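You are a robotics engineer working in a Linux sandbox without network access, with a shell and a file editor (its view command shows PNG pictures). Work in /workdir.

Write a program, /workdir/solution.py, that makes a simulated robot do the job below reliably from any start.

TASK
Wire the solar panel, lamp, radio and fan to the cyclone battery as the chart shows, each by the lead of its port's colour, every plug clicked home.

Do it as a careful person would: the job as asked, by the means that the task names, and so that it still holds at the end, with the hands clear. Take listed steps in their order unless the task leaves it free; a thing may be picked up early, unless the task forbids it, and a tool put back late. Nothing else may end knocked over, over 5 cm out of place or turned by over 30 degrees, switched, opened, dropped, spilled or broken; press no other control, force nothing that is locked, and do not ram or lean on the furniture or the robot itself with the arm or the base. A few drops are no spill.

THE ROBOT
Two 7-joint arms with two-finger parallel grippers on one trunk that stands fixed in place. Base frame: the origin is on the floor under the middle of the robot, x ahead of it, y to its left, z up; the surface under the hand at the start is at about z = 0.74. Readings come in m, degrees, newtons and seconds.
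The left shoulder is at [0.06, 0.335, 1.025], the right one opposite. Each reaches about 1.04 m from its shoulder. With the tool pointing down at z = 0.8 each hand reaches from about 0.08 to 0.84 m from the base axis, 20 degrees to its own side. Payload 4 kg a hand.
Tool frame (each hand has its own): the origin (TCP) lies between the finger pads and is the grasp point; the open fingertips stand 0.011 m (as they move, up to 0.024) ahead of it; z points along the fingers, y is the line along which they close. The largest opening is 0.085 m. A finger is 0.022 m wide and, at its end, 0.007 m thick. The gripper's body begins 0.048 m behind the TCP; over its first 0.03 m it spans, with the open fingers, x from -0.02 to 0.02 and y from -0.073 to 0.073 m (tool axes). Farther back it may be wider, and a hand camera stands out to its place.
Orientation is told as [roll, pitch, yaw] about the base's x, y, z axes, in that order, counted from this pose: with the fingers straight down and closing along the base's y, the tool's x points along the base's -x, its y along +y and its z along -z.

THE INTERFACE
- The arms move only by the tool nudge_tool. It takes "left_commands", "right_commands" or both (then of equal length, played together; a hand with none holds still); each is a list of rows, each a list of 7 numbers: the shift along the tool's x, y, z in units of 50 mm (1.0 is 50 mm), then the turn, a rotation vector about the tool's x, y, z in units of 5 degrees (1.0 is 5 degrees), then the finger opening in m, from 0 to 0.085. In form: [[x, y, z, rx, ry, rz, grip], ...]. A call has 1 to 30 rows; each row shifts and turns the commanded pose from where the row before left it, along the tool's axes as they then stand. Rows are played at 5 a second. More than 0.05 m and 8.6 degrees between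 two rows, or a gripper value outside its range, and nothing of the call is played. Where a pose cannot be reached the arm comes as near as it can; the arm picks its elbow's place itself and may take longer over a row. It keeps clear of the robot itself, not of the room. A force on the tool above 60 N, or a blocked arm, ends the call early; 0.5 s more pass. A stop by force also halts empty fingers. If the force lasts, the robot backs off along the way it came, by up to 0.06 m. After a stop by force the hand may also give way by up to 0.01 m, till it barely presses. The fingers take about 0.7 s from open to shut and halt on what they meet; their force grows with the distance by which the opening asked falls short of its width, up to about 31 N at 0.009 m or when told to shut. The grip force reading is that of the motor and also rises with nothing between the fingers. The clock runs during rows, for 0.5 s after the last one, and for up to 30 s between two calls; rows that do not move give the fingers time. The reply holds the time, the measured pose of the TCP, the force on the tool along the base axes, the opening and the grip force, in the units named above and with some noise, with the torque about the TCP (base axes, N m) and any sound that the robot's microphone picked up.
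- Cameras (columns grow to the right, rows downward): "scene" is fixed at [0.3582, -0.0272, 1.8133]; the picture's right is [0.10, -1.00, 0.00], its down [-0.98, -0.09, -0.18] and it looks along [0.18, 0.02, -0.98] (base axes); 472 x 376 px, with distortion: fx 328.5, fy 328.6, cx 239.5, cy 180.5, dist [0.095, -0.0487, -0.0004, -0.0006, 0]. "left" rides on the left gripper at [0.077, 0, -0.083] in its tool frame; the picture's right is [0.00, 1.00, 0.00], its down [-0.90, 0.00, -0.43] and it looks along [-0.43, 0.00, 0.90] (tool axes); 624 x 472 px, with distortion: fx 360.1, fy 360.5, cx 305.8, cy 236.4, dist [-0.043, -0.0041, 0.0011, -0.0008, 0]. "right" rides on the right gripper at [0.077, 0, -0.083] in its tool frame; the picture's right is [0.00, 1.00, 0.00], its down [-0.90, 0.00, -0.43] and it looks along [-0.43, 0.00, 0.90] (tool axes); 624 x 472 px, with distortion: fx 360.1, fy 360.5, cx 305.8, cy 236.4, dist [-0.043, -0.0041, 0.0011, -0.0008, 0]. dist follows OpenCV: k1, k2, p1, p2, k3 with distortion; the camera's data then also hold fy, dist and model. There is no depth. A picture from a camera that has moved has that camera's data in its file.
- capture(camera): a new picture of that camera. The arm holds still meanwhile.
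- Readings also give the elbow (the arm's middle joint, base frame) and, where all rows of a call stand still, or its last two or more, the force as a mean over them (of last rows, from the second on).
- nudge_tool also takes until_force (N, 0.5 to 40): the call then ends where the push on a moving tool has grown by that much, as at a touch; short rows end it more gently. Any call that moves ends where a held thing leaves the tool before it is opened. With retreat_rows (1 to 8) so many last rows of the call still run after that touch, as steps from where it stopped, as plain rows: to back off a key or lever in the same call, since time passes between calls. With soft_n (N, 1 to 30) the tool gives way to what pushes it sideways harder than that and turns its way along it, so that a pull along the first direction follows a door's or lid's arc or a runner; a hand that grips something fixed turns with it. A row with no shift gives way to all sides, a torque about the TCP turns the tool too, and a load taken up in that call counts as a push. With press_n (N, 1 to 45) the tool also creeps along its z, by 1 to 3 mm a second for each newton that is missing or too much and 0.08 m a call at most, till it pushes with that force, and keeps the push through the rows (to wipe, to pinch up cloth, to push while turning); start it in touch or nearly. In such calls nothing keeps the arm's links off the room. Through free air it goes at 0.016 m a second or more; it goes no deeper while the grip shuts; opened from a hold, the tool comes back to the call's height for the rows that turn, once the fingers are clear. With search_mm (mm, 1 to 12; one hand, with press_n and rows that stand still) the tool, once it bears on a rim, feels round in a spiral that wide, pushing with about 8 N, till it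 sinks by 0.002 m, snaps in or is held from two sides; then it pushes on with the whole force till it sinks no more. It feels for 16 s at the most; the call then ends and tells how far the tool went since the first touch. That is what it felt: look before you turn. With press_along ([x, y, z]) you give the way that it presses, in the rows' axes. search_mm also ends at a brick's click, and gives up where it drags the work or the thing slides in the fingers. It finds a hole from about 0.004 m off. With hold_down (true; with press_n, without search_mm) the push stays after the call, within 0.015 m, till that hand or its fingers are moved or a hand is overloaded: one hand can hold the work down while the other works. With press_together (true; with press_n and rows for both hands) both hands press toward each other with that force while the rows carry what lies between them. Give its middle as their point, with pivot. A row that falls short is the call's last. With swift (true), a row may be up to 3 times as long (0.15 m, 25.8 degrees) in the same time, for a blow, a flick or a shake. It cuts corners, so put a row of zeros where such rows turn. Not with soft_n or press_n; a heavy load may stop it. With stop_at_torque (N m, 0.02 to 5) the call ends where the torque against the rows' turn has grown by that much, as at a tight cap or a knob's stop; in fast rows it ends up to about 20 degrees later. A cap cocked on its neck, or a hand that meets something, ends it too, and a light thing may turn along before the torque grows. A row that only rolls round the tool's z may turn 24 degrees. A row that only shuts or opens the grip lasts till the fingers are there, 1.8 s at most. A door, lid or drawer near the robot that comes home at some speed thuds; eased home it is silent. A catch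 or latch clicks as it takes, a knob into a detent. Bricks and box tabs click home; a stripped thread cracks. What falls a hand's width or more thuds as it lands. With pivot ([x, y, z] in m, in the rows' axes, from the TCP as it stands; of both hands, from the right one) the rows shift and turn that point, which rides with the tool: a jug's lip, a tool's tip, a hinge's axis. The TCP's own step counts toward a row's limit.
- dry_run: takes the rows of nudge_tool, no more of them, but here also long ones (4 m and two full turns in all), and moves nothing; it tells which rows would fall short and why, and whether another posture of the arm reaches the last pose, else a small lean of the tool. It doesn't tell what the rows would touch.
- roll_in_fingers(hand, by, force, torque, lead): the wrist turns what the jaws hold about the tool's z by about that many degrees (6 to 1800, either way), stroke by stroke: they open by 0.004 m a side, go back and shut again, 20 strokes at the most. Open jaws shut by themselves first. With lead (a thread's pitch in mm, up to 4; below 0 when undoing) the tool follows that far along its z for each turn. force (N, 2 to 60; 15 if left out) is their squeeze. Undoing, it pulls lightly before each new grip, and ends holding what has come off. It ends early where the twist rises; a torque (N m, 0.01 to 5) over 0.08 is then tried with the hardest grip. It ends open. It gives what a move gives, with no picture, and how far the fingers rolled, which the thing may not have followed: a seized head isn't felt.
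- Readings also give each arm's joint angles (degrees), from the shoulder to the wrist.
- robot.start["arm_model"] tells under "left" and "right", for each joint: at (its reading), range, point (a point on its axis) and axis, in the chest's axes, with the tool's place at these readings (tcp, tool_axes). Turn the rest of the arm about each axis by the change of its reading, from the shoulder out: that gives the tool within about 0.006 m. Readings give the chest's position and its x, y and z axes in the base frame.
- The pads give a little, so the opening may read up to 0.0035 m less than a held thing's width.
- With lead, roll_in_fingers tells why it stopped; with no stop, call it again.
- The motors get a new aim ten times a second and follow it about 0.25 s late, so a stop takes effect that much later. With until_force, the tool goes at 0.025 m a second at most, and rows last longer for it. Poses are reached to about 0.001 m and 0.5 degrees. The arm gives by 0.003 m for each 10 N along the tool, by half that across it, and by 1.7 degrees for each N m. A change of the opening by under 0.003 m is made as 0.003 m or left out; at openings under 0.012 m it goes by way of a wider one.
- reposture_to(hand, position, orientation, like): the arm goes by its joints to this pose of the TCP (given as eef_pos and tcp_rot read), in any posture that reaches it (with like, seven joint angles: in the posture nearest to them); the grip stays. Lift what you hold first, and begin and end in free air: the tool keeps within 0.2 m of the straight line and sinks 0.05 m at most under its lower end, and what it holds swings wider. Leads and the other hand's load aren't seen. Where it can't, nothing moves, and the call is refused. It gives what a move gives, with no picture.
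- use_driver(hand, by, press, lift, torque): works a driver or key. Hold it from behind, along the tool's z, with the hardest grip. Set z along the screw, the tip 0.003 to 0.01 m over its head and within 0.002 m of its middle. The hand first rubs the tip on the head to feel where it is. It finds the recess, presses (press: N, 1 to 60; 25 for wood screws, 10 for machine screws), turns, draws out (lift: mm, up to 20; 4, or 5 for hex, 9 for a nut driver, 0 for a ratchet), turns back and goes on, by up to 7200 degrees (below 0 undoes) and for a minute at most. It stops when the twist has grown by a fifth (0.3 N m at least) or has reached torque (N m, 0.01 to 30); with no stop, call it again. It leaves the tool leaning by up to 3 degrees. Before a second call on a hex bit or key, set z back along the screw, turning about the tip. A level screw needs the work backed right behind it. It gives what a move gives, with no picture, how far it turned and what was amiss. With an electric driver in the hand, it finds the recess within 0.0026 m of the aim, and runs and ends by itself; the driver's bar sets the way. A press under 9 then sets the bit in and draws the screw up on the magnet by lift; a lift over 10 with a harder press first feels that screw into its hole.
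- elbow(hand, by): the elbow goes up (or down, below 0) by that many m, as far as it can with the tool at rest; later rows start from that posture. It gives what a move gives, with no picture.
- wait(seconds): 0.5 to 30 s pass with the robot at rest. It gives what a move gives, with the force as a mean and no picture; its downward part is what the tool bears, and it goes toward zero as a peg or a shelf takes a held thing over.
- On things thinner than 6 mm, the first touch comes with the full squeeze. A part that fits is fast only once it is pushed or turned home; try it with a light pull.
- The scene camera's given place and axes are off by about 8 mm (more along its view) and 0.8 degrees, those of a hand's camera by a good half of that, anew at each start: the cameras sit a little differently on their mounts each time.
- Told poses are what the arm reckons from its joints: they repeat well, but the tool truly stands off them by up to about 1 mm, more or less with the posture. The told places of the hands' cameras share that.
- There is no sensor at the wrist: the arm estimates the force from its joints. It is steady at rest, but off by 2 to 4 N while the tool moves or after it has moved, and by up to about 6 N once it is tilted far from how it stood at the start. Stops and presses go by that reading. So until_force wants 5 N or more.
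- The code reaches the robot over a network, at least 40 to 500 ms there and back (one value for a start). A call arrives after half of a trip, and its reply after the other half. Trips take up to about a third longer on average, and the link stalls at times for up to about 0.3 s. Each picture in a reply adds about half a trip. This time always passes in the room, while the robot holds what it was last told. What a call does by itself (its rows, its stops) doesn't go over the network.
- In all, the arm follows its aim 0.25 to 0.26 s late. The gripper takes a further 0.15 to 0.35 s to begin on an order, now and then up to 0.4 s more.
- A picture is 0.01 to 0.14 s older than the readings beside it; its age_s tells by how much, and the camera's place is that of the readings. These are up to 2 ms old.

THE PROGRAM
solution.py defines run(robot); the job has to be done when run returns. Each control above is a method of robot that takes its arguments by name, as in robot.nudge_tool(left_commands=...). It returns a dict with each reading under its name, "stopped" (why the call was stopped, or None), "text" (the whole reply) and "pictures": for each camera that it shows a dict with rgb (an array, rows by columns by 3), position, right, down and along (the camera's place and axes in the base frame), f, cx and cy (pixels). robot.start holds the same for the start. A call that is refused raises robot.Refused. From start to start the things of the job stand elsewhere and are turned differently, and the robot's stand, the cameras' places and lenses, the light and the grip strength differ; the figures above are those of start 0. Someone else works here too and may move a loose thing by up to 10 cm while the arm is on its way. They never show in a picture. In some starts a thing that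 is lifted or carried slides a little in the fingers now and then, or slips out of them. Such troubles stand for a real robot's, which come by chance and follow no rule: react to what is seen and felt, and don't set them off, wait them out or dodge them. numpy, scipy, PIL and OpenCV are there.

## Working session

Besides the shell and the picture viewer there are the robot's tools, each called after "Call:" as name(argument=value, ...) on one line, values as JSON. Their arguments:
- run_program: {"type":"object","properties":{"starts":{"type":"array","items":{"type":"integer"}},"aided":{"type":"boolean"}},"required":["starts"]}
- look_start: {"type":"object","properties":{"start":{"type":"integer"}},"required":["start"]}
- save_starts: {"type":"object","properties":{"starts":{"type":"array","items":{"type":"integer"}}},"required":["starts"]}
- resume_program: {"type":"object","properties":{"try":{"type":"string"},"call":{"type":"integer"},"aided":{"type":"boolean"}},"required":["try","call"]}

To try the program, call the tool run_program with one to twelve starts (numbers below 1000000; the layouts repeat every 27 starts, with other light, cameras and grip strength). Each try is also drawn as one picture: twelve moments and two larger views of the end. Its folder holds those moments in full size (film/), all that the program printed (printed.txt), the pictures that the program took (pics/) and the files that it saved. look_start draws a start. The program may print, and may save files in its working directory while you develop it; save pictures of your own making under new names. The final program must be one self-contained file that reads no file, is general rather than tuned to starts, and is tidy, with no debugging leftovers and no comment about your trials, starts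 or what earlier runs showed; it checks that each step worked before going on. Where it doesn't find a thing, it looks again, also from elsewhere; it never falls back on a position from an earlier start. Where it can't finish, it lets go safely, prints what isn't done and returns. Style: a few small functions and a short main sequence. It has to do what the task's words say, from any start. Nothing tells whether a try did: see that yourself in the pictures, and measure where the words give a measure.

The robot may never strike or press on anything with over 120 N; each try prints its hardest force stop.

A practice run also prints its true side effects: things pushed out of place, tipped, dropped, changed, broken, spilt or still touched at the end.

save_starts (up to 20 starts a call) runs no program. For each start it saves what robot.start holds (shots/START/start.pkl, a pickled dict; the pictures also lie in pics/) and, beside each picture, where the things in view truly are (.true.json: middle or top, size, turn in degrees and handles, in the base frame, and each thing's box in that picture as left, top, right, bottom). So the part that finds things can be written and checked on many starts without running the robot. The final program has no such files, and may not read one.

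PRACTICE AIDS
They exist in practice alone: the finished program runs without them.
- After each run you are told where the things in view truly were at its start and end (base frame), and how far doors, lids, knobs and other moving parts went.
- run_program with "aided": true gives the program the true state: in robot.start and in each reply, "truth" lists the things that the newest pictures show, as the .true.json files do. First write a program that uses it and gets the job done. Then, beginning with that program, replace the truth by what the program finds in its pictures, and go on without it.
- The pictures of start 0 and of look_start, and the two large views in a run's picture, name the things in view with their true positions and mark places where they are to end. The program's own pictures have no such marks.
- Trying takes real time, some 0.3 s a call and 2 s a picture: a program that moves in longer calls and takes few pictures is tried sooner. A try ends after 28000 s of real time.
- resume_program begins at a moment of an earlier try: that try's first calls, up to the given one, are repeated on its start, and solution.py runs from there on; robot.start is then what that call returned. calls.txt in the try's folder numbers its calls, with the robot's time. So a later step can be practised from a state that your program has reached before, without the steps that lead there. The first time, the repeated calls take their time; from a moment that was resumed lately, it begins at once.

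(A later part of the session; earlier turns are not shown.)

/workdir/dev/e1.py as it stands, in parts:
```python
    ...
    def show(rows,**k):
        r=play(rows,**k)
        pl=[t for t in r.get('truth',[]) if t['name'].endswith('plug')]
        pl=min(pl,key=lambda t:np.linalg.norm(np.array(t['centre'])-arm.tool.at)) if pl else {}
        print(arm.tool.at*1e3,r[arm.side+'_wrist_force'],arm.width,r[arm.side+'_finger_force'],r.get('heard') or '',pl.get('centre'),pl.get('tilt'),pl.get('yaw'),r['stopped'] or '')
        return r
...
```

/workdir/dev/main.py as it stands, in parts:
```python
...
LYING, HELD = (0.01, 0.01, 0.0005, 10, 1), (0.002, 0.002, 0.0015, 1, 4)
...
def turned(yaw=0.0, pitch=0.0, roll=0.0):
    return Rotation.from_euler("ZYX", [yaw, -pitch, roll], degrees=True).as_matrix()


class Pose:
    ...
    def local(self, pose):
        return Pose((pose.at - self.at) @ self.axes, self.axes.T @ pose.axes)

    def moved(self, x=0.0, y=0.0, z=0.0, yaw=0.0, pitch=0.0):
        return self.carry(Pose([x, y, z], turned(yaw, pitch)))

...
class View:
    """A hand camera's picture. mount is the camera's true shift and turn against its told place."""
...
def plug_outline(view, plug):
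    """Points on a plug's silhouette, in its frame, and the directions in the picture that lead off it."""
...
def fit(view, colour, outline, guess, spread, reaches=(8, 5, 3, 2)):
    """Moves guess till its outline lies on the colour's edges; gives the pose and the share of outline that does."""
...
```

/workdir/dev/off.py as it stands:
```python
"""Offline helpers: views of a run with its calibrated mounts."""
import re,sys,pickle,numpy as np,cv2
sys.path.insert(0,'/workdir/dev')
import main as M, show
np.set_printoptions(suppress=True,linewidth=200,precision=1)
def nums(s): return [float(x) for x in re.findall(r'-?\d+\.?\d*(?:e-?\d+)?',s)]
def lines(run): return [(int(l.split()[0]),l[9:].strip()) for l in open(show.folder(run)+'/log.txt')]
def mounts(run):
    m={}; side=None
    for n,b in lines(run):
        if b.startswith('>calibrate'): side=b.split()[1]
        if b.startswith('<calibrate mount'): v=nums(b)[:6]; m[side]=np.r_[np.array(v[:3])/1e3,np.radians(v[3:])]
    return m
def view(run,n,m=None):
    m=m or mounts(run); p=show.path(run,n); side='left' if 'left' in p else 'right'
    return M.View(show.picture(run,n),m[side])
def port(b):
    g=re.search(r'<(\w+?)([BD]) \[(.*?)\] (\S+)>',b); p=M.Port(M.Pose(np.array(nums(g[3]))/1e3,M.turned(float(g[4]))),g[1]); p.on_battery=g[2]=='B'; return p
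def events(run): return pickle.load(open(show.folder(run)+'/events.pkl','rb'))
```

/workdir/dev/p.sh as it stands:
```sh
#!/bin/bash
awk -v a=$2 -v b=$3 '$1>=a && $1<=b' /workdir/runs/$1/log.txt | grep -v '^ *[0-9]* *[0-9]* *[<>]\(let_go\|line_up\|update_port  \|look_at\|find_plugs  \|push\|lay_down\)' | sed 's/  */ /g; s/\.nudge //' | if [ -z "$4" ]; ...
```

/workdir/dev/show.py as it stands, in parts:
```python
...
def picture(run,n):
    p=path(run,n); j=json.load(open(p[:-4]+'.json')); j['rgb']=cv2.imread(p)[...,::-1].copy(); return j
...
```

View /workdir/out/show.png

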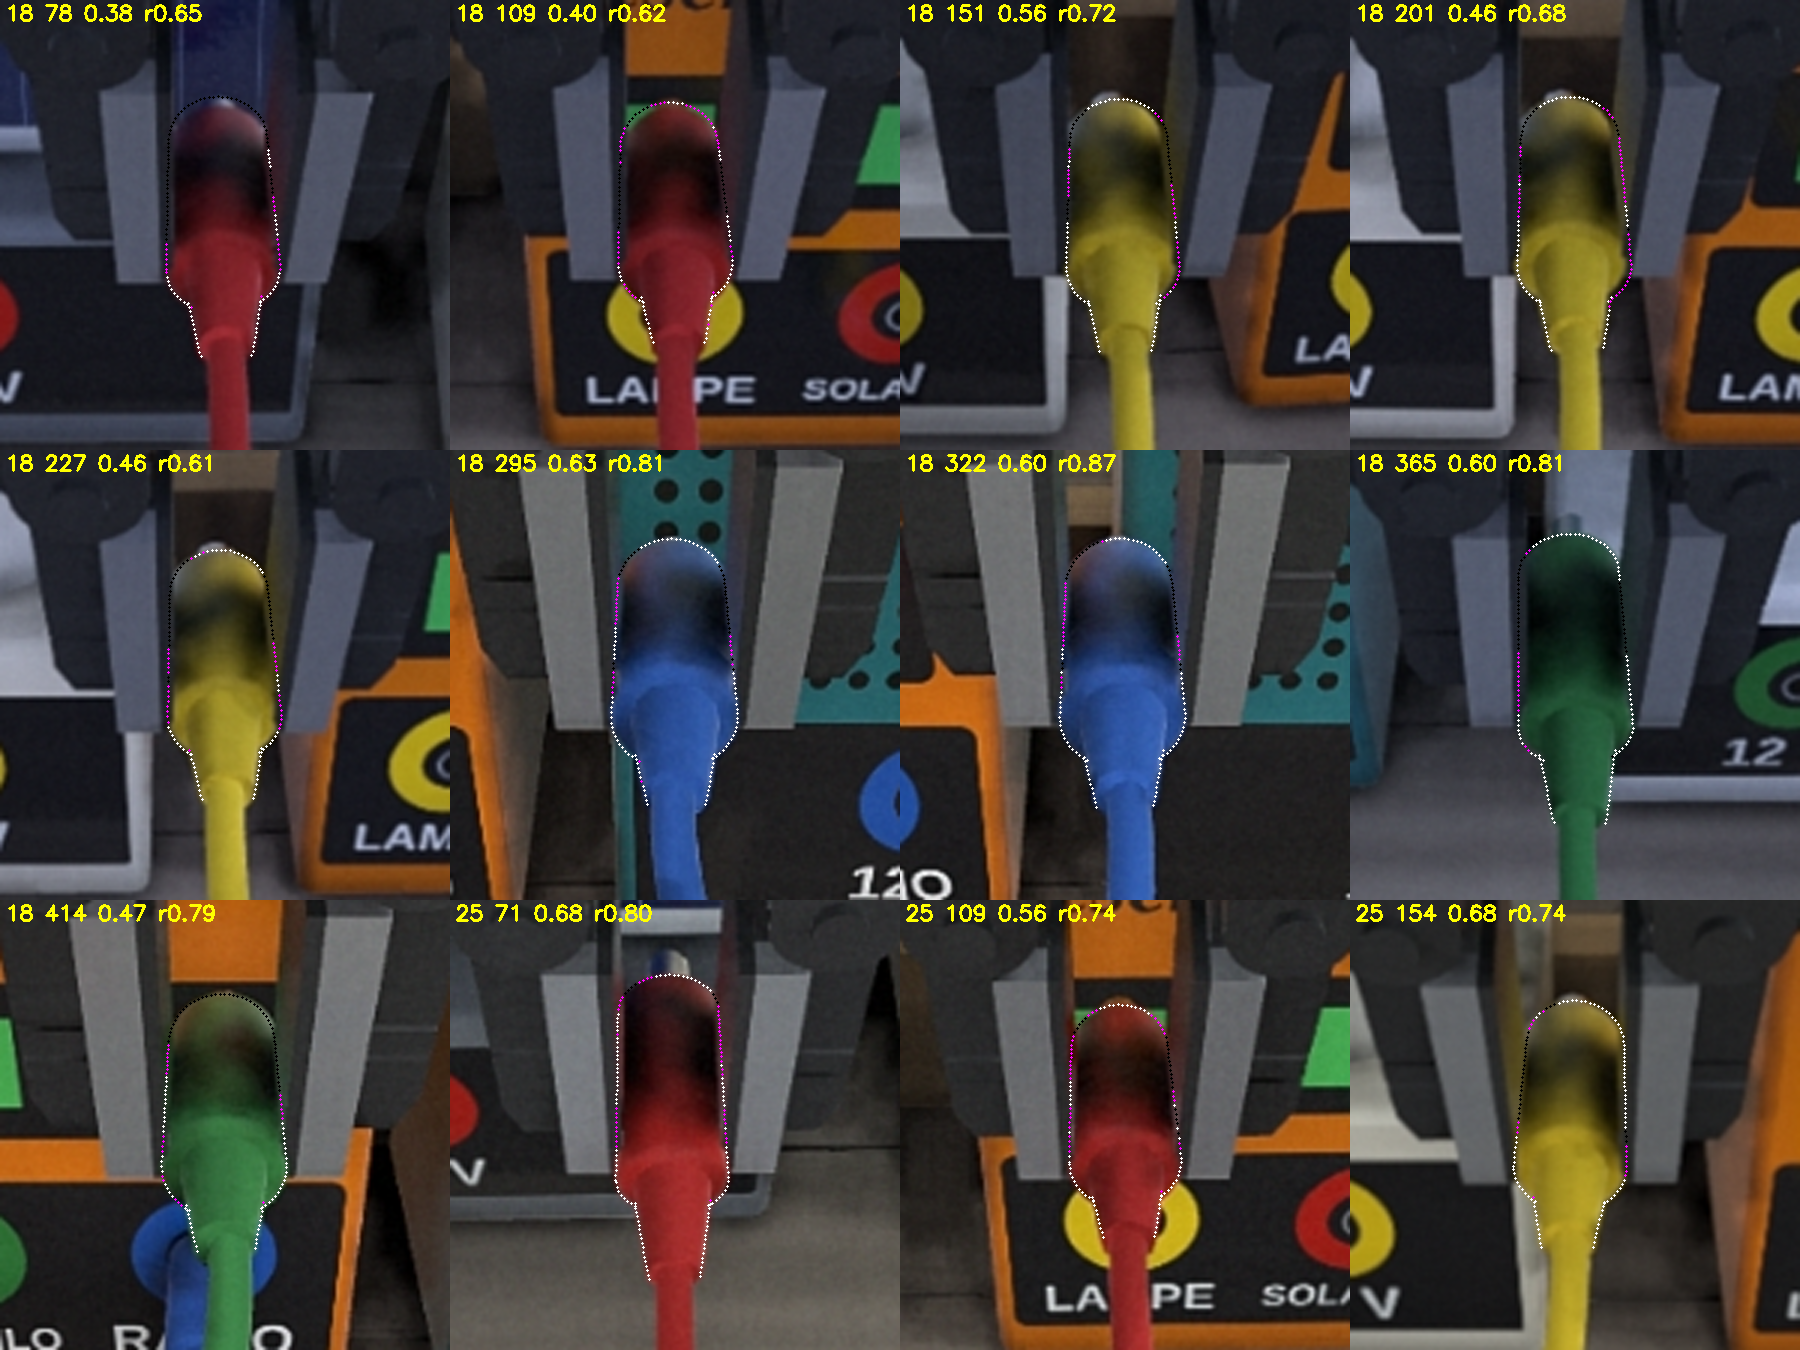

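```bash
cd /workdir/dev; cat > t12.py <<'EOF'
from off import *
import glob
def held_outline(view,plug):
    p,o=M.plug_outline(view,plug); k=(p[:,0]>-0.001)|(p[:,0]<-0.025); return p[k],o[k]
def rear(view,plug):
    p,o=M.plug_outline(view,plug); k=(p[:,0]<-0.025); return p[k],o[k]
for d in sorted(glob.glob('/workdir/runs/01[4-8]*')):
    run=d.split('/')[-1]
    try: ev=events(run)
    except Exception as e: print(run,e); continue
    for e in ev:
        if e[0]=='fit' and len(e[7])==5 and e[7][0]==M.HELD[0] and e[11]:
            n=e[1]; t=e[11]; c=t['name'].split()[0]; g=M.Pose(e[5],e[6])
            try: v=M.View(show.picture(run,n),np.zeros(6))
            except Exception as x: continue
            v.at,v.axes=e[3],e[4]
            R=M.turned(t['yaw']+90,90-t['tilt']); T=M.Pose(np.array(t['centre'])+R[:,0]*.015,R)
            s=f"{run[:3]}_{run[9:]:2} {n:3} {c[0]} t{t['tilt']:3} g{T.local(g.moved(.01)).at*1e3-[10,0,0]}"
            for o in (M.plug_outline,held_outline,rear):
                pl,sc=M.fit(v,c,o,g,M.HELD); s+=f" | {sc:.2f} p{np.degrees(np.arcsin(pl.axes[2,0])):4.1f} {T.local(pl.moved(.01)).at*1e3-[10,0,0]}"
            print(re.sub(r' +',' ',s))
EOF
python3 t12.py
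```

```text
014_10 65 r t 90 g[ 0.1 -0.2 0.7] | 0.55 p-0.1 [-0.2 0.2 0.8] | 0.69 p-0.1 [-0.2 0.2 0.8] | 1.00 p 0.3 [-0.1 0.2 1. ]
014_10 86 r t 90 g[0.8 0.3 0.4] | 0.55 p-0.7 [ 0.8 0.8 -0. ] | 0.66 p-1.0 [ 0.7 0.7 -0.1] | 0.89 p-0.1 [0.8 0.6 0.4]
014_10 122 y t 90 g[-0.7 0.1 0.2] | 0.58 p 0.7 [-0.9 -1. 0.5] | 0.81 p 0.9 [-0.9 -0.8 0.6] | 1.00 p 0.5 [-0.9 -0.7 0.3]
014_10 150 y t 90 g[ 0.6 -0.1 0.6] | 0.64 p 0.6 [-0.2 -0.2 0.9] | 0.79 p 1.0 [ 0.1 -0. 0.9] | 0.98 p 0.7 [0.1 0.1 0.7]
014_10 186 b t 90 g[-0.2 -0.3 0.2] | 0.62 p 0.7 [-0.4 -1.2 0.7] | 0.87 p 0.8 [-0.3 -1. 0.7] | 0.96 p 0.4 [-0.3 -0.8 0.4]
014_10 208 b t 90 g[-0.5 -0.5 0.1] | 0.64 p-0.4 [-0.6 -1.6 -0. ] | 0.77 p 0.0 [-0.4 -1.2 0.1] | 0.98 p 0.3 [-0.4 -1.2 0.3]
014_10 240 g t 90 g[-0.8 0.2 0.6] | 0.72 p 0.3 [-0.9 -0.3 1. ] | 0.86 p 0.1 [-0.7 -0.6 0.8] | 0.93 p 0.0 [-0.7 -0.6 0.8]
014_10 266 g t 90 g[ 0. -0.6 0. ] | 0.46 p-1.3 [ 0.3 -0.3 0.3] | 0.58 p-1.2 [ 0.4 -0.2 0.2] | 0.89 p-1.6 [ 0.4 -0.2 -0. ]
014_13 64 r t 90 g[ 1. -0.7 0.4] | 0.59 p-0.1 [ 0.6 -1.4 0.4] | 0.78 p 0.1 [ 0.7 -1.4 0.3] | 0.96 p 0.5 [ 0.8 -1.3 0.6]
014_13 88 r t 90 g[ 1.4 -0.9 0. ] | 0.59 p-2.6 [ 1. -1.7 -0.9] | 0.70 p-2.2 [ 1.2 -1.4 -0.8] | 0.96 p-0.6 [ 1.5 -1.3 0.1]
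014_13 119 y t 89 g[ 1.9 -0.1 -0.2] | 0.64 p 0.9 [ 1.6 -0.7 0.3] | 0.85 p 1.1 [ 1.7 -0.6 0.3] | 0.96 p 0.5 [ 1.7 -0.5 -0.1]
014_13 141 y t 90 g[ 1.1 -0.3 -0.3] | 0.64 p 1.3 [ 0.9 -0.8 0.2] | 0.84 p 1.2 [ 0.8 -0.8 0.2] | 1.00 p 0.5 [ 0.8 -0.7 -0.2]
014_13 177 b t 90 g[-0.3 -0.1 -0.6] | 0.64 p-0.4 [-0.1 -0.3 -0.6] | 0.85 p-0.4 [-0.1 -0.5 -0.6] | 1.00 p-0.2 [-0.1 -0.3 -0.4]
014_13 203 b t 92 g[ 0.9 -1.3 1.8] | 0.64 p 2.6 [ 0.1 -2. 2.7] | 0.81 p 2.9 [ 0.2 -1.8 2.7] | 0.98 p 1.4 [ 0.1 -1.7 1.9]
014_13 237 g t 90 g[-1. -0.1 -0.3] | 0.78 p-0.6 [-1.2 -0.2 -0.7] | 0.93 p-0.7 [-1.2 -0.1 -0.7] | 1.00 p 0.2 [-1.1 -0.4 -0.3]
014_13 263 g t 90 g[ 0.2 -0.8 0.3] | 0.49 p-0.4 [-0. -1.3 0.6] | 0.58 p-0.2 [ 0.2 -1.6 0.5] | 0.96 p-0.2 [ 0.2 -1.6 0.5]
015_14 69 r t 90 g[0.1 0.8 0.3] | 0.65 p-0.3 [0.1 1.5 0.4] | 0.74 p-0.6 [0. 1.3 0.4] | 0.98 p-0.3 [0.1 1.4 0.5]
015_14 93 r t 90 g[0.7 1.3 0.3] | 0.61 p-1.6 [0.8 1.5 0.1] | 0.80 p-1.7 [ 0.8 1.4 -0. ] | 0.94 p-1.2 [0.9 1.6 0.3]
015_14 109 r t 89 g[ 0. 0.4 -0.9] | 0.61 p-1.5 [ 0.8 1.2 -0.6] | 0.79 p-1.9 [ 0.6 0.9 -0.7] | 0.90 p-1.6 [ 0.6 1.2 -0.6]
015_14 125 r t 89 g[ 1.2 1. -0.7] | 0.58 p-1.3 [ 1.5 1.5 -0.6] | 0.76 p-1.4 [ 1.6 1.4 -0.6] | 0.92 p-1.2 [ 1.5 1.7 -0.6]
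015_14 177 y t 90 g[ 0.6 0.6 -0.1] | 0.69 p 0.9 [0.7 0.8 1. ] | 0.81 p 0.9 [0.7 0.9 1. ] | 1.00 p-0.4 [0.6 1. 0.2]
015_14 202 y t 90 g[0.2 0.7 0. ] | 0.63 p 0.3 [-0. 1. 0.7] | 0.79 p 0.6 [0.2 1.1 0.7] | 0.98 p-0.1 [0.1 1.3 0.3]
015_14 243 b t 90 g[ 0.5 0.2 -0.1] | 0.58 p 1.3 [ 0.5 -0.4 1. ] | 0.83 p 1.5 [ 0.5 -0.6 1. ] | 0.92 p 0.2 [ 0.5 -0.7 0.2]
015_14 269 b t 90 g[ 0.1 -0.1 -0.1] | 0.64 p 1.7 [-0. -0.3 0.9] | 0.74 p 1.4 [ 0.2 -0.8 0.5] | 0.92 p 0.8 [ 0.1 -0.7 0.1]
015_14 320 g t 90 g[ 0.6 0.8 -0.5] | 0.74 p 0.0 [ 0.4 1. -0.1] | 0.84 p 0.2 [ 0.5 1.1 -0.2] | 0.95 p 0.1 [ 0.5 1. -0.2]
015_14 353 g t 90 g[ 0.5 0.3 -0.4] | 0.54 p-1.4 [ 0.8 0.9 -0.4] | 0.64 p-1.6 [ 0.8 0.9 -0.5] | 0.90 p-1.6 [ 0.8 0.8 -0.4]
015_18 73 r t 90 g[ 0.3 0. -0.1] | 0.44 p-2.1 [ 0.2 0.4 -1.4] | 0.64 p-2.3 [ 0.1 0.4 -1.4] | 0.94 p 0.1 [ 0.6 0.2 -0. ]
015_18 100 r t 90 g[-0. 0.5 -0.2] | 0.40 p-2.6 [ 0.3 -0. -1.2] | 0.65 p-3.5 [ 0.3 0.6 -1.7] | 0.84 p-0.8 [ 0.7 0.5 -0.2]
015_18 141 y t 90 g[ 0.5 -0.3 -0.7] | 0.62 p 1.3 [1.1 0.1 0.9] | 0.79 p 1.3 [ 1.1 -0. 0.8] | 0.96 p-0.6 [ 1. -0.1 -0.3]
015_18 168 y t 59 g[ 0.5 -1.7 -8.3] | 0.27 p 0.3 [ 0.8 -1.7 -8.5] | 0.37 p 0.1 [ 0.8 -1.7 -8.5] | 0.61 p 0.1 [ 0.8 -1.7 -8.5]
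015_18 214 y t 90 g[ 0.4 0.3 -0.3] | 0.62 p 1.1 [0.6 0.7 0.9] | 0.80 p 1.0 [0.6 0.6 0.8] | 0.96 p-0.2 [0.6 0.6 0.1]
015_18 243 y t 90 g[ 1. 0.6 -0.4] | 0.53 p-1.4 [ 0.8 0. -1.2] | 0.74 p-1.4 [ 0.9 0.5 -1.1] | 0.92 p-0.2 [ 1. 0.4 -0.4]
015_18 332 b t 90 g[ 0.9 0.7 -0.2] | 0.63 p 1.3 [1.1 0.9 0.9] | 0.80 p 1.2 [1. 0.8 0.9] | 0.96 p 0.0 [1. 0.8 0.2]
015_18 373 b t 86 g[ 1.3 -0. -2.7] | 0.57 p-1.4 [ 1.9 0.4 -2.3] | 0.75 p-1.4 [ 1.9 0.4 -2.3] | 0.94 p-1.5 [ 1.9 0.5 -2.3]
015_18 413 g t 90 g[0.3 0.9 0.1] | 0.57 p-2.4 [ 0.1 1. -1.4] | 0.80 p-2.4 [ 0. 1. -1.3] | 1.00 p 0.3 [0.5 0.8 0.2]
015_18 438 g t 90 g[-0.4 -0.3 0.5] | 0.35 p-3.0 [-0. 0.5 -0.4] | 0.53 p-3.9 [-0.1 0.3 -0.7] | 0.84 p-1.3 [0.4 0.1 0.7]
015_2 72 r t 90 g[-0.2 -0.4 0.1] | 0.70 p-0.5 [-0.2 -0.2 -0.1] | 0.78 p-0.6 [-0.2 -0.2 -0.1] | 0.96 p 0.1 [-0.1 -0.2 0.3]
015_2 98 r t 90 g[-0.5 2. -0.3] | 0.45 p-1.7 [ 0.3 1.8 -0.1] | 0.47 p-1.8 [ 0.3 1.9 -0.2] | 0.61 p-1.7 [ 0.4 2.1 -0.1]
015_2 140 y t 90 g[-0.9 0.2 0.3] | 0.64 p-0.2 [-1. -0.3 0.2] | 0.82 p-0.3 [-1. -0.3 0.1] | 1.00 p 0.2 [-0.9 -0.1 0.3]
015_2 199 y t 90 g[-0.3 0.5 -0.3] | 0.65 p 0.1 [-0.8 0.3 -0.4] | 0.87 p 0.1 [-0.8 0.3 -0.4] | 1.00 p 0.4 [-0.7 0.5 -0.3]
015_2 226 y t 90 g[-1.2 -0.5 -0.1] | 0.60 p-0.1 [-1.2 -0.4 -0.4] | 0.84 p-0.4 [-1.4 -0.6 -0.4] | 0.98 p 0.3 [-1.3 -0.8 0. ]
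015_2 255 y t 90 g[-1.3 0.2 0.1] | 0.57 p 0.5 [-1.3 0.4 -0. ] | 0.80 p-0.1 [-1.5 0.1 -0.2] | 0.86 p 0.4 [-1.5 0.2 0.1]
015_2 299 b t 90 g[-1.5 -0.4 -0.5] | 0.61 p 0.1 [-1.4 -0.4 -0.3] | 0.85 p 0.1 [-1.3 -0.3 -0.3] | 0.98 p 0.1 [-1.3 -0.3 -0.4]
015_2 325 b t 90 g[-0.6 0.2 0. ] | 0.55 p 0.3 [-0.2 0.2 0.4] | 0.73 p 0.2 [-0.3 0.2 0.5] | 0.92 p-0.1 [-0.3 0.3 0.3]
015_2 365 g t 90 g[0.3 0.3 0.2] | 0.77 p 0.0 [-0.1 0.7 0.5] | 0.88 p 0.1 [0.1 0.4 0.4] | 0.98 p 0.2 [0.2 0.2 0.4]
015_2 388 g t 90 g[-0.2 0.7 0.1] | 0.44 p-1.1 [ 0. 0.9 -0. ] | 0.55 p-1.0 [ 0. 0.8 -0. ] | 0.92 p-0.6 [0.1 0.8 0.2]
015_25 70 r t 90 g[ 0.9 -1.2 0.1] | 0.65 p-0.3 [-0.1 -1.7 -0.8] | 0.76 p-0.4 [-0.1 -1.7 -0.7] | 0.98 p 0.8 [ 0. -1.7 0.1]
015_25 144 y t 90 g[-0.9 0.1 0.3] | 0.66 p-0.7 [-0.7 -0.4 -0. ] | 0.87 p-0.6 [-0.7 -0.3 -0. ] | 0.96 p-0.0 [-0.6 -0.2 0.3]
015_25 171 y t 90 g[-0.1 -0.9 0.1] | 0.68 p 0.4 [-0.2 -1.8 0.2] | 0.81 p 0.3 [-0.2 -1.9 0.2] | 0.94 p 0.1 [-0.2 -2. 0.1]
015_25 213 b t 88 g[-1. 0.4 -0.9] | 0.58 p-1.7 [-0.6 0.3 -1.5] | 0.83 p-1.9 [-0.8 0.3 -1.5] | 0.98 p-0.6 [-0.6 0.3 -0.7]
015_25 236 b t 90 g[-0.6 -0.1 -0.3] | 0.59 p-0.8 [-0.6 -0.4 -0.7] | 0.77 p-0.7 [-0.5 -0.3 -0.7] | 0.96 p 0.3 [-0.4 -0.3 -0.2]
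015_25 273 g t 90 g[-0.9 -0.1 0. ] | 0.60 p-0.3 [-0.6 0.5 -0.1] | 0.83 p-0.3 [-0.7 0.1 -0. ] | 1.00 p 0.0 [-0.7 -0. 0.2]
015_25 301 g t 90 g[-0.5 -1.4 -0.2] | 0.55 p-2.2 [ 0.1 -1.7 -0.5] | 0.56 p-2.2 [ 0.1 -1.9 -0.6] | 0.90 p-1.4 [ 0.2 -2.1 -0.1]
016_start2 [Errno 2] No such file or directory: '/workdir/runs/016_start2/events.pkl'
017_start2 [Errno 2] No such file or directory: '/workdir/runs/017_start2/events.pkl'
018_18 78 r t 90 g[-0.6 0.5 0.4] | 0.39 p 0.0 [-0.4 0.2 0.6] | 0.53 p-0.0 [-0.4 0.4 0.5] | 0.83 p 0.0 [-0.4 0.3 0.6]
018_18 109 r t 89 g[-0.2 0.5 -0.5] | 0.40 p-3.6 [ 0.2 0.2 -1.7] | 0.49 p-3.8 [ 0.1 0.3 -1.7] | 0.80 p-1.7 [ 0.6 0.3 -0.4]
018_18 151 y t 90 g[-0. 0.6 -0.1] | 0.55 p-1.2 [-0.3 -0.2 -1.3] | 0.70 p-1.6 [-0.4 0.6 -1.2] | 0.92 p 0.2 [-0.1 0.5 -0.2]
018_18 201 y t 89 g[ 0.5 0.1 -0.3] | 0.46 p-0.9 [ 0.4 -0.9 -1.1] | 0.69 p-1.5 [ 0.5 0.2 -1.1] | 0.87 p-0.0 [ 0.8 0.1 -0.3]
018_18 227 y t 90 g[-0.8 0.5 0.3] | 0.46 p-1.3 [-0.9 -0.2 -0.5] | 0.64 p-1.2 [-0.8 0.2 -0.3] | 0.73 p 0.1 [-0.6 0.2 0.4]
018_18 295 b t 90 g[-0.1 0.1 0.2] | 0.61 p 0.6 [-0.3 1. 0.9] | 0.80 p 0.8 [-0.1 0.8 0.9] | 0.98 p 0.1 [-0.2 0.9 0.4]
018_18 322 b t 90 g[ 0.3 -0.1 -0.3] | 0.61 p 1.1 [0.4 1. 0.5] | 0.78 p 1.1 [0.5 0.9 0.5] | 1.00 p 0.3 [0.4 1. 0. ]
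018_18 365 g t 90 g[-0.7 0.5 -0.1] | 0.60 p-2.9 [-1. 0.6 -1.9] | 0.90 p-3.2 [-1.1 0.6 -1.9] | 0.98 p-0.2 [-0.6 0.3 -0.3]
018_18 414 g t 90 g[-0.1 0.1 -0.2] | 0.47 p-0.9 [ 0.3 1.1 -0.1] | 0.53 p-0.9 [ 0.4 1. -0.2] | 0.90 p-0.9 [ 0.4 1. -0.1]
018_25 71 r t 90 g[ 0.7 -0.4 0.1] | 0.69 p-1.1 [ 0.4 -1.1 -0.4] | 0.78 p-1.1 [ 0.5 -1. -0.4] | 0.98 p-0.2 [ 0.6 -1.1 0.1]
018_25 109 r t 90 g[ 0.6 -0.9 0.4] | 0.55 p-3.3 [ 0.6 -1.3 -0.9] | 0.69 p-3.3 [ 0.7 -1.4 -0.9] | 0.88 p-1.1 [ 1. -1.6 0.3]
018_25 154 y t 90 g[-1.6 -0.3 -0.1] | 0.68 p-0.9 [-1.2 -0.7 -0.3] | 0.82 p-0.8 [-1.2 -0.7 -0.3] | 0.88 p-0.4 [-1.1 -0.6 -0. ]
018_25 181 y t 90 g[-1.2 0.2 0.3] | 0.59 p 0.3 [-1.1 0. 0.1] | 0.78 p 0.2 [-1.2 -0. 0.1] | 0.81 p 0.6 [-1.2 -0.1 0.4]
018_25 226 b t 89 g[-0.8 0.7 -0.5] | 0.59 p-0.7 [-0.6 -0.1 -0.7] | 0.89 p-0.6 [-0.6 0. -0.7] | 1.00 p 0.1 [-0.4 0.2 -0.3]
018_25 251 b t 90 g[-1.3 0.3 0.4] | 0.56 p-1.0 [-1.5 0. -0.3] | 0.77 p-0.9 [-1.4 0.1 -0.3] | 0.92 p 0.3 [-1.3 0.1 0.4]
018_25 300 g t 90 g[-1.1 0.1 0.2] | 0.59 p-0.7 [-1.2 0.2 -0.5] | 0.77 p-1.0 [-1.3 -0.2 -0.6] | 0.94 p 0.4 [-1.1 -0.2 0.3]
018_25 327 g t 90 g[-2.1 -0.5 -0.3] | 0.37 p-1.1 [-1.5 -0.6 -0.3] | 0.55 p-1.3 [-1.6 -0.8 -0.3] | 0.90 p-1.3 [-1.6 -0.8 -0.3]
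```

```bash
cd /workdir/dev; ./p.sh 018_start18 50 66 q; echo ...; ./p.sh 018_start18 124 140; echo ...; ./p.sh 018_start18 151 190
```

```text
 50 101 l [ 360. 221.7 1069.9] [-0.3, -12.2, 0.1] F [-0.5, -0.8, -0.6] w 0.0 q [-58, 28, -114, 108, 36, 78, 117] 
 51 106 .repos l [ 380.2 550.5 1070. ] [-0.1, 0.3, 49.9] F [-0.1, -0.7, 0.1] w 0.0 q [-64, 14, -38, 89, 9, 80, 156] 
 52 110 .repos r [ 361. 49.9 1070. ] [0.0, -12.1, 0.1] F [-1.0, 0.1, -0.3] w 0.0 q [17, 40, -81, 79, 51, 93, 88] 
 53 112 r [361.5 226.3 849.8] [0.1, -19.6, -0.2] F [-0.6, 0.5, 0.8] w 0.0 q [45, 63, -60, 70, 73, 80, 73] 
 54 114 r [391.9 226. 848.4] [-0.2, -20.2, -0.1] F [0.0, 1.2, -0.2] w 0.0 q [44, 64, -59, 67, 73, 79, 77] 
 55 115 r [408.5 226.2 800.9] [-0.1, -20.2, 0.5] F [-0.6, 1.0, -1.2] w 0.0 q [43, 68, -58, 67, 76, 76, 76] 
 56 118 r [420. 226.4 800.8] [-0.2, -19.9, 0.7] F [-6.8, -1.1, 1.8] w 0.0 q [42, 69, -58, 66, 76, 75, 78] 
 57 119 r [422.6 227.1 801.4] [0.1, -19.8, 0.7] F [-11.7, -0.7, 2.9] w 0.0 q [42, 69, -58, 66, 76, 75, 79] 
 58 121 r [429. 226.9 802.5] [0.0, -20.0, 0.5] F [-11.2, 0.4, 1.9] w 0.0 q [42, 69, -57, 65, 76, 75, 80] 
 59 122 r [432.4 228.5 802.1] [0.3, -19.8, 0.7] F [-14.0, 3.8, 2.3] w 0.0 q [42, 69, -57, 64, 76, 75, 80] 
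 60 124 r [436.1 228.8 801. ] [0.0, -20.1, 0.5] F [-17.9, 5.4, 1.1] w 0.0 q [42, 69, -57, 63, 76, 75, 81] 
 61 126 r [437.7 229.7 801.2] [0.1, -19.7, 0.9] F [-22.8, 8.1, -0.6] w 0.0 q [42, 69, -57, 63, 75, 75, 82] 
 62 128 r [437.8 229.8 801.3] [0.0, -19.5, 0.7] F [-28.1, 9.4, 0.7] w 0.0 q [42, 69, -57, 62, 75, 75, 82] 
 63 130 r [438.3 229.5 802.1] [0.2, -19.0, 0.4] F [-1.3, 0.2, 0.1] w 0.0 q [42, 69, -57, 62, 74, 75, 82] STOP !! stopped in row 5 (right hand): the arm was blocked (hand 
 64 131 r [408.5 229.9 820.9] [0.1, -19.3, 0.5] F [-0.4, -0.8, 0.1] w 0.0 q [44, 66, -57, 65, 73, 76, 79] 
 65 133 r [412.7 225.4 891.9] [-0.2, -14.7, 0.1] F [-0.5, 1.1, -0.9] w 0.0 q [42, 63, -61, 58, 67, 84, 88] 
 66 133 .pic 066_right
 66 133 <update_port True <redD [456.4 233.6 782. ] -0.1>
 66 133 <back_up None <redD [456.4 233.6 782. ] -0.1>
 66 133 >find_plug <redD [456.4 233.6 782. ] -0.1>
...
124 225 r [388.1 -76.7 842.2] [-0.1, -20.2, 0.2] F [-0.2, 1.0, -1.2] w 0.0201 
124 225 <insert None <redB [455.4 -76. 782. ] 0.1>
124 225 <plug_in None <redB [455.4 -76. 782. ] 0.1>
124 225 >plug_in <yellowD [431.3 73.4 782. ] -5.6> 0
124 225 >back_up <yellowD [431.3 73.4 782. ] -5.6>
125 226 r [361. -76.2 849.6] [-0.1, -20.1, 0.2] F [0.4, 0.2, 0.0] w 0.0201 
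126 228 r [361.8 73.4 891.1] [-0.1, -14.9, -0.2] F [1.7, -0.2, 0.0] w 0.0201 
127 229 r [387.2 73.3 891.5] [-0.1, -14.9, -0.1] F [-0.3, 0.5, -0.8] w 0.0 
128 229 .pic 128_right
128 229 <update_port True <yellowD [435.4 87.2 782. ] -6.5>
129 231 r [387.8 88.1 848.8] [0.0, -19.9, 0.1] F [0.3, 0.1, 0.1] w 0.0 
130 232 r [405.4 86.4 799.9] [0.0, -20.4, 0.0] F [0.6, 1.7, -0.2] w 0.0 
131 235 r [416. 87.5 800.4] [0.0, -20.0, 0.2] F [-5.5, -0.2, 0.8] w 0.0 
132 236 r [422.4 87.3 800.6] [0.0, -20.1, 0.1] F [-9.3, 0.6, 2.9] w 0.0 
133 238 r [428.8 86.7 800.6] [0.5, -20.4, -0.1] F [-8.8, 2.3, 1.1] w 0.0 
134 240 r [435.1 86.1 799.8] [-0.3, -20.6, 0.0] F [-9.7, 1.4, 3.2] w 0.0 
135 242 r [435.6 86.2 800. ] [-0.3, -19.5, 0.3] F [-19.4, -2.2, 4.1] w 0.0 
136 243 r [435.6 86.2 799.8] [-0.4, -19.8, 0.6] F [-28.8, -3.4, 4.5] w 0.0 
137 245 r [435.4 86.1 799.7] [-0.2, -19.5, 0.7] F [-0.2, 1.3, 0.4] w 0.0 
138 247 r [405.2 86.5 820.6] [-0.2, -19.6, 0.7] F [-0.2, 0.7, 0.5] w 0.0 
139 248 r [409.3 87.7 891. ] [-0.2, -15.0, 0.0] F [0.4, 0.2, -0.1] w 0.0 
140 248 .pic 140_right
140 248 <update_port True <yellowD [453.5 83.4 782. ] -4.1>
140 248 <back_up None <yellowD [453.5 83.4 782. ] -4.1>
140 248 >find_plug <yellowD [453.5 83.4 782. ] -4.1>
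...
151 262 .pic 151_right
151 262 <update_port True <yellowD [453.1 83. 782. ] -4.4>
151 262 ~fit <[409.6 35.9 845.9] -4.6> pitch -1.2 score 0.55 moved [-0.3 -0.7 -1.1] | err [-0.3 -0. -1.1] yaw -1 tilt 90
152 265 r [400.2 87.8 834. ] [0.1, -21.0, -3.8] F [0.3, -0.6, -1.1] w 0.0128 
153 266 r [414.6 86.3 803.7] [0.1, -21.0, -3.9] F [-0.2, 0.0, -0.9] w 0.0128 
154 268 r [421.7 85.9 804. ] [0.0, -20.8, -3.7] F [-4.0, -0.4, 0.2] w 0.0128 
155 270 r [422.5 85.7 803.9] [0.0, -20.6, -3.7] F [-7.1, -1.2, 1.0] w 0.0128 
156 271 r [423.6 85.7 803.4] [0.2, -21.0, -4.1] F [-9.4, -1.2, 0.2] w 0.0128 
157 272 r [423.6 85.7 803.4] [0.2, -21.0, -4.2] F [-0.4, 0.2, -1.1] w 0.0128 
157 272 >press_home right <[446.6 83.4 781.4] -4.7> <yellowD [453.1 83. 782. ] -4.4> 20
158 274 r [423.6 85.7 803.4] [0.2, -21.0, -4.2] F [0.0, 0.2, -1.2] w 0.0204 
159 276 r [397.2 87.6 795.6] [-0.2, -20.1, -4.6] F [-1.1, 1.5, -0.2] w 0.0204 
160 278 r [397.3 87.4 795.6] [-0.2, -20.1, -4.6] F [-0.9, 1.3, -0.1] w 0.0071 
161 280 r [397.4 88.3 795. ] [-0.3, -19.8, -4.5] F [-7.4, 0.7, 0.1] w 0.0071 
162 281 r [398. 87.8 794.8] [-0.2, -19.4, -4.1] F [-12.7, 1.3, 0.3] w 0.0071 
163 283 r [401.5 86. 794.4] [-0.3, -20.3, -4.7] F [-14.1, -0.6, -1.2] w 0.0071 
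164 284 r [402.6 85.1 794.5] [-0.6, -19.5, -4.3] F [-19.8, -3.5, -0.7] w 0.0071 
165 286 r [403.2 84.9 794.3] [-0.2, -19.7, -4.6] F [-25.6, -5.0, -2.1] w 0.0071 
166 287 r [404.1 85.4 794.4] [-0.1, -19.7, -4.3] F [-30.9, -5.2, -1.7] w 0.0071 
167 288 r [406.6 85.1 794.3] [-0.2, -19.8, -4.6] F [-34.6, -3.6, -3.8] w 0.008 
168 290 r [406.9 85.2 794.3] [-0.2, -19.5, -5.4] F [-35.9, -2.5, -1.5] w 0.008 
169 292 r [407.2 84.9 794.4] [0.0, -19.1, -5.4] F [-36.8, -1.1, -1.9] w 0.008 
170 293 r [406.9 83.4 793.9] [0.0, -19.4, -5.2] F [-3.5, -2.7, 1.6] w 0.008 STOP !! stopped in row 4 (right hand): the arm was blocked; the commanded pose is now the meas
170 293 <press_home False <yellowD [453.1 83. 782. ] -4.4>
170 293 <insert TROUBLE the plug did not click into the yellow port of the lamp
171 296 r [365.9 84.5 793.4] [0.1, -19.4, -5.2] F [1.1, 1.0, -0.3] w 0.0077 
172 297 r [364.3 84.1 850.4] [0.1, -19.5, -5.2] F [-0.2, 1.4, 0.3] w 0.0077 
173 299 r [345.2 31.8 787.8] [0.1, -19.6, -0.1] F [-0.3, 0.6, -1.6] w 0.0077 
174 301 r [344.6 32.5 768.5] [0.2, -20.1, -0.3] F [-0.4, 1.0, -0.7] w 0.0077 {'until_force': 6} 
175 303 r [344.6 32.6 768.6] [0.2, -20.1, -0.3] F [-0.3, 0.9, -0.6] w 0.0201 
176 304 r [327.4 32.4 815.6] [0.2, -20.1, -0.3] F [-0.2, 0.6, -0.2] w 0.0201 
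176 304 <plug_in TROUBLE the plug did not click into the yellow port of the lamp
176 304 >plug_in <yellowD [453.1 83. 782. ] -4.4> 1
176 304 >back_up <yellowD [453.1 83. 782. ] -4.4>
177 306 r [327. 32.4 850.3] [0.2, -20.1, -0.3] F [0.3, 0.9, -0.2] w 0.0201 
178 307 r [365.4 83.1 891.2] [-0.3, -14.8, 0.4] F [-0.2, 1.4, 0.2] w 0.0201 
179 308 r [408.8 82.4 891.4] [0.4, -15.2, -0.2] F [0.1, 1.3, 0.7] w 0.0 
180 308 .pic 180_right
180 308 <update_port True <yellowD [454.3 78.2 782. ] -1.2>
181 310 r [405.9 78.6 848.5] [-0.1, -20.1, 0.3] F [0.0, 0.5, -0.1] w 0.0 
182 312 r [424. 78.5 800.1] [-0.1, -20.0, -0.2] F [0.7, 0.4, -0.5] w 0.0 
183 314 r [435.7 78. 799.9] [-0.3, -19.7, -0.2] F [-6.1, -1.0, 1.8] w 0.0 
184 315 r [437.1 78.8 800.2] [-0.4, -19.1, 0.0] F [-14.4, -2.0, 3.3] w 0.0 
185 317 r [437. 78.7 800.1] [-0.1, -19.1, -0.1] F [-23.8, -3.7, 3.9] w 0.0 
186 319 r [437.9 76.8 800.3] [-0.1, -19.8, 0.2] F [-33.9, -7.7, 5.2] w 0.0 
187 321 r [437.9 76.8 800.3] [0.1, -19.9, -0.1] F [-0.3, 0.5, -1.4] w 0.0 
188 322 r [408.7 76.8 820.6] [0.2, -19.9, -0.1] F [0.2, 0.0, -0.3] w 0.0 
189 324 r [412.1 78.2 891.8] [-0.1, -14.7, 0.2] F [-0.6, 1.4, 0.4] w 0.0 
190 324 .pic 190_right
190 324 <update_port True <yellowD [456.7 76.4 782. ] 0.0>
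190 324 <back_up None <yellowD [456.7 76.4 782. ] 0.0>
190 324 >find_plug <yellowD [456.7 76.4 782. ] 0.0>
```

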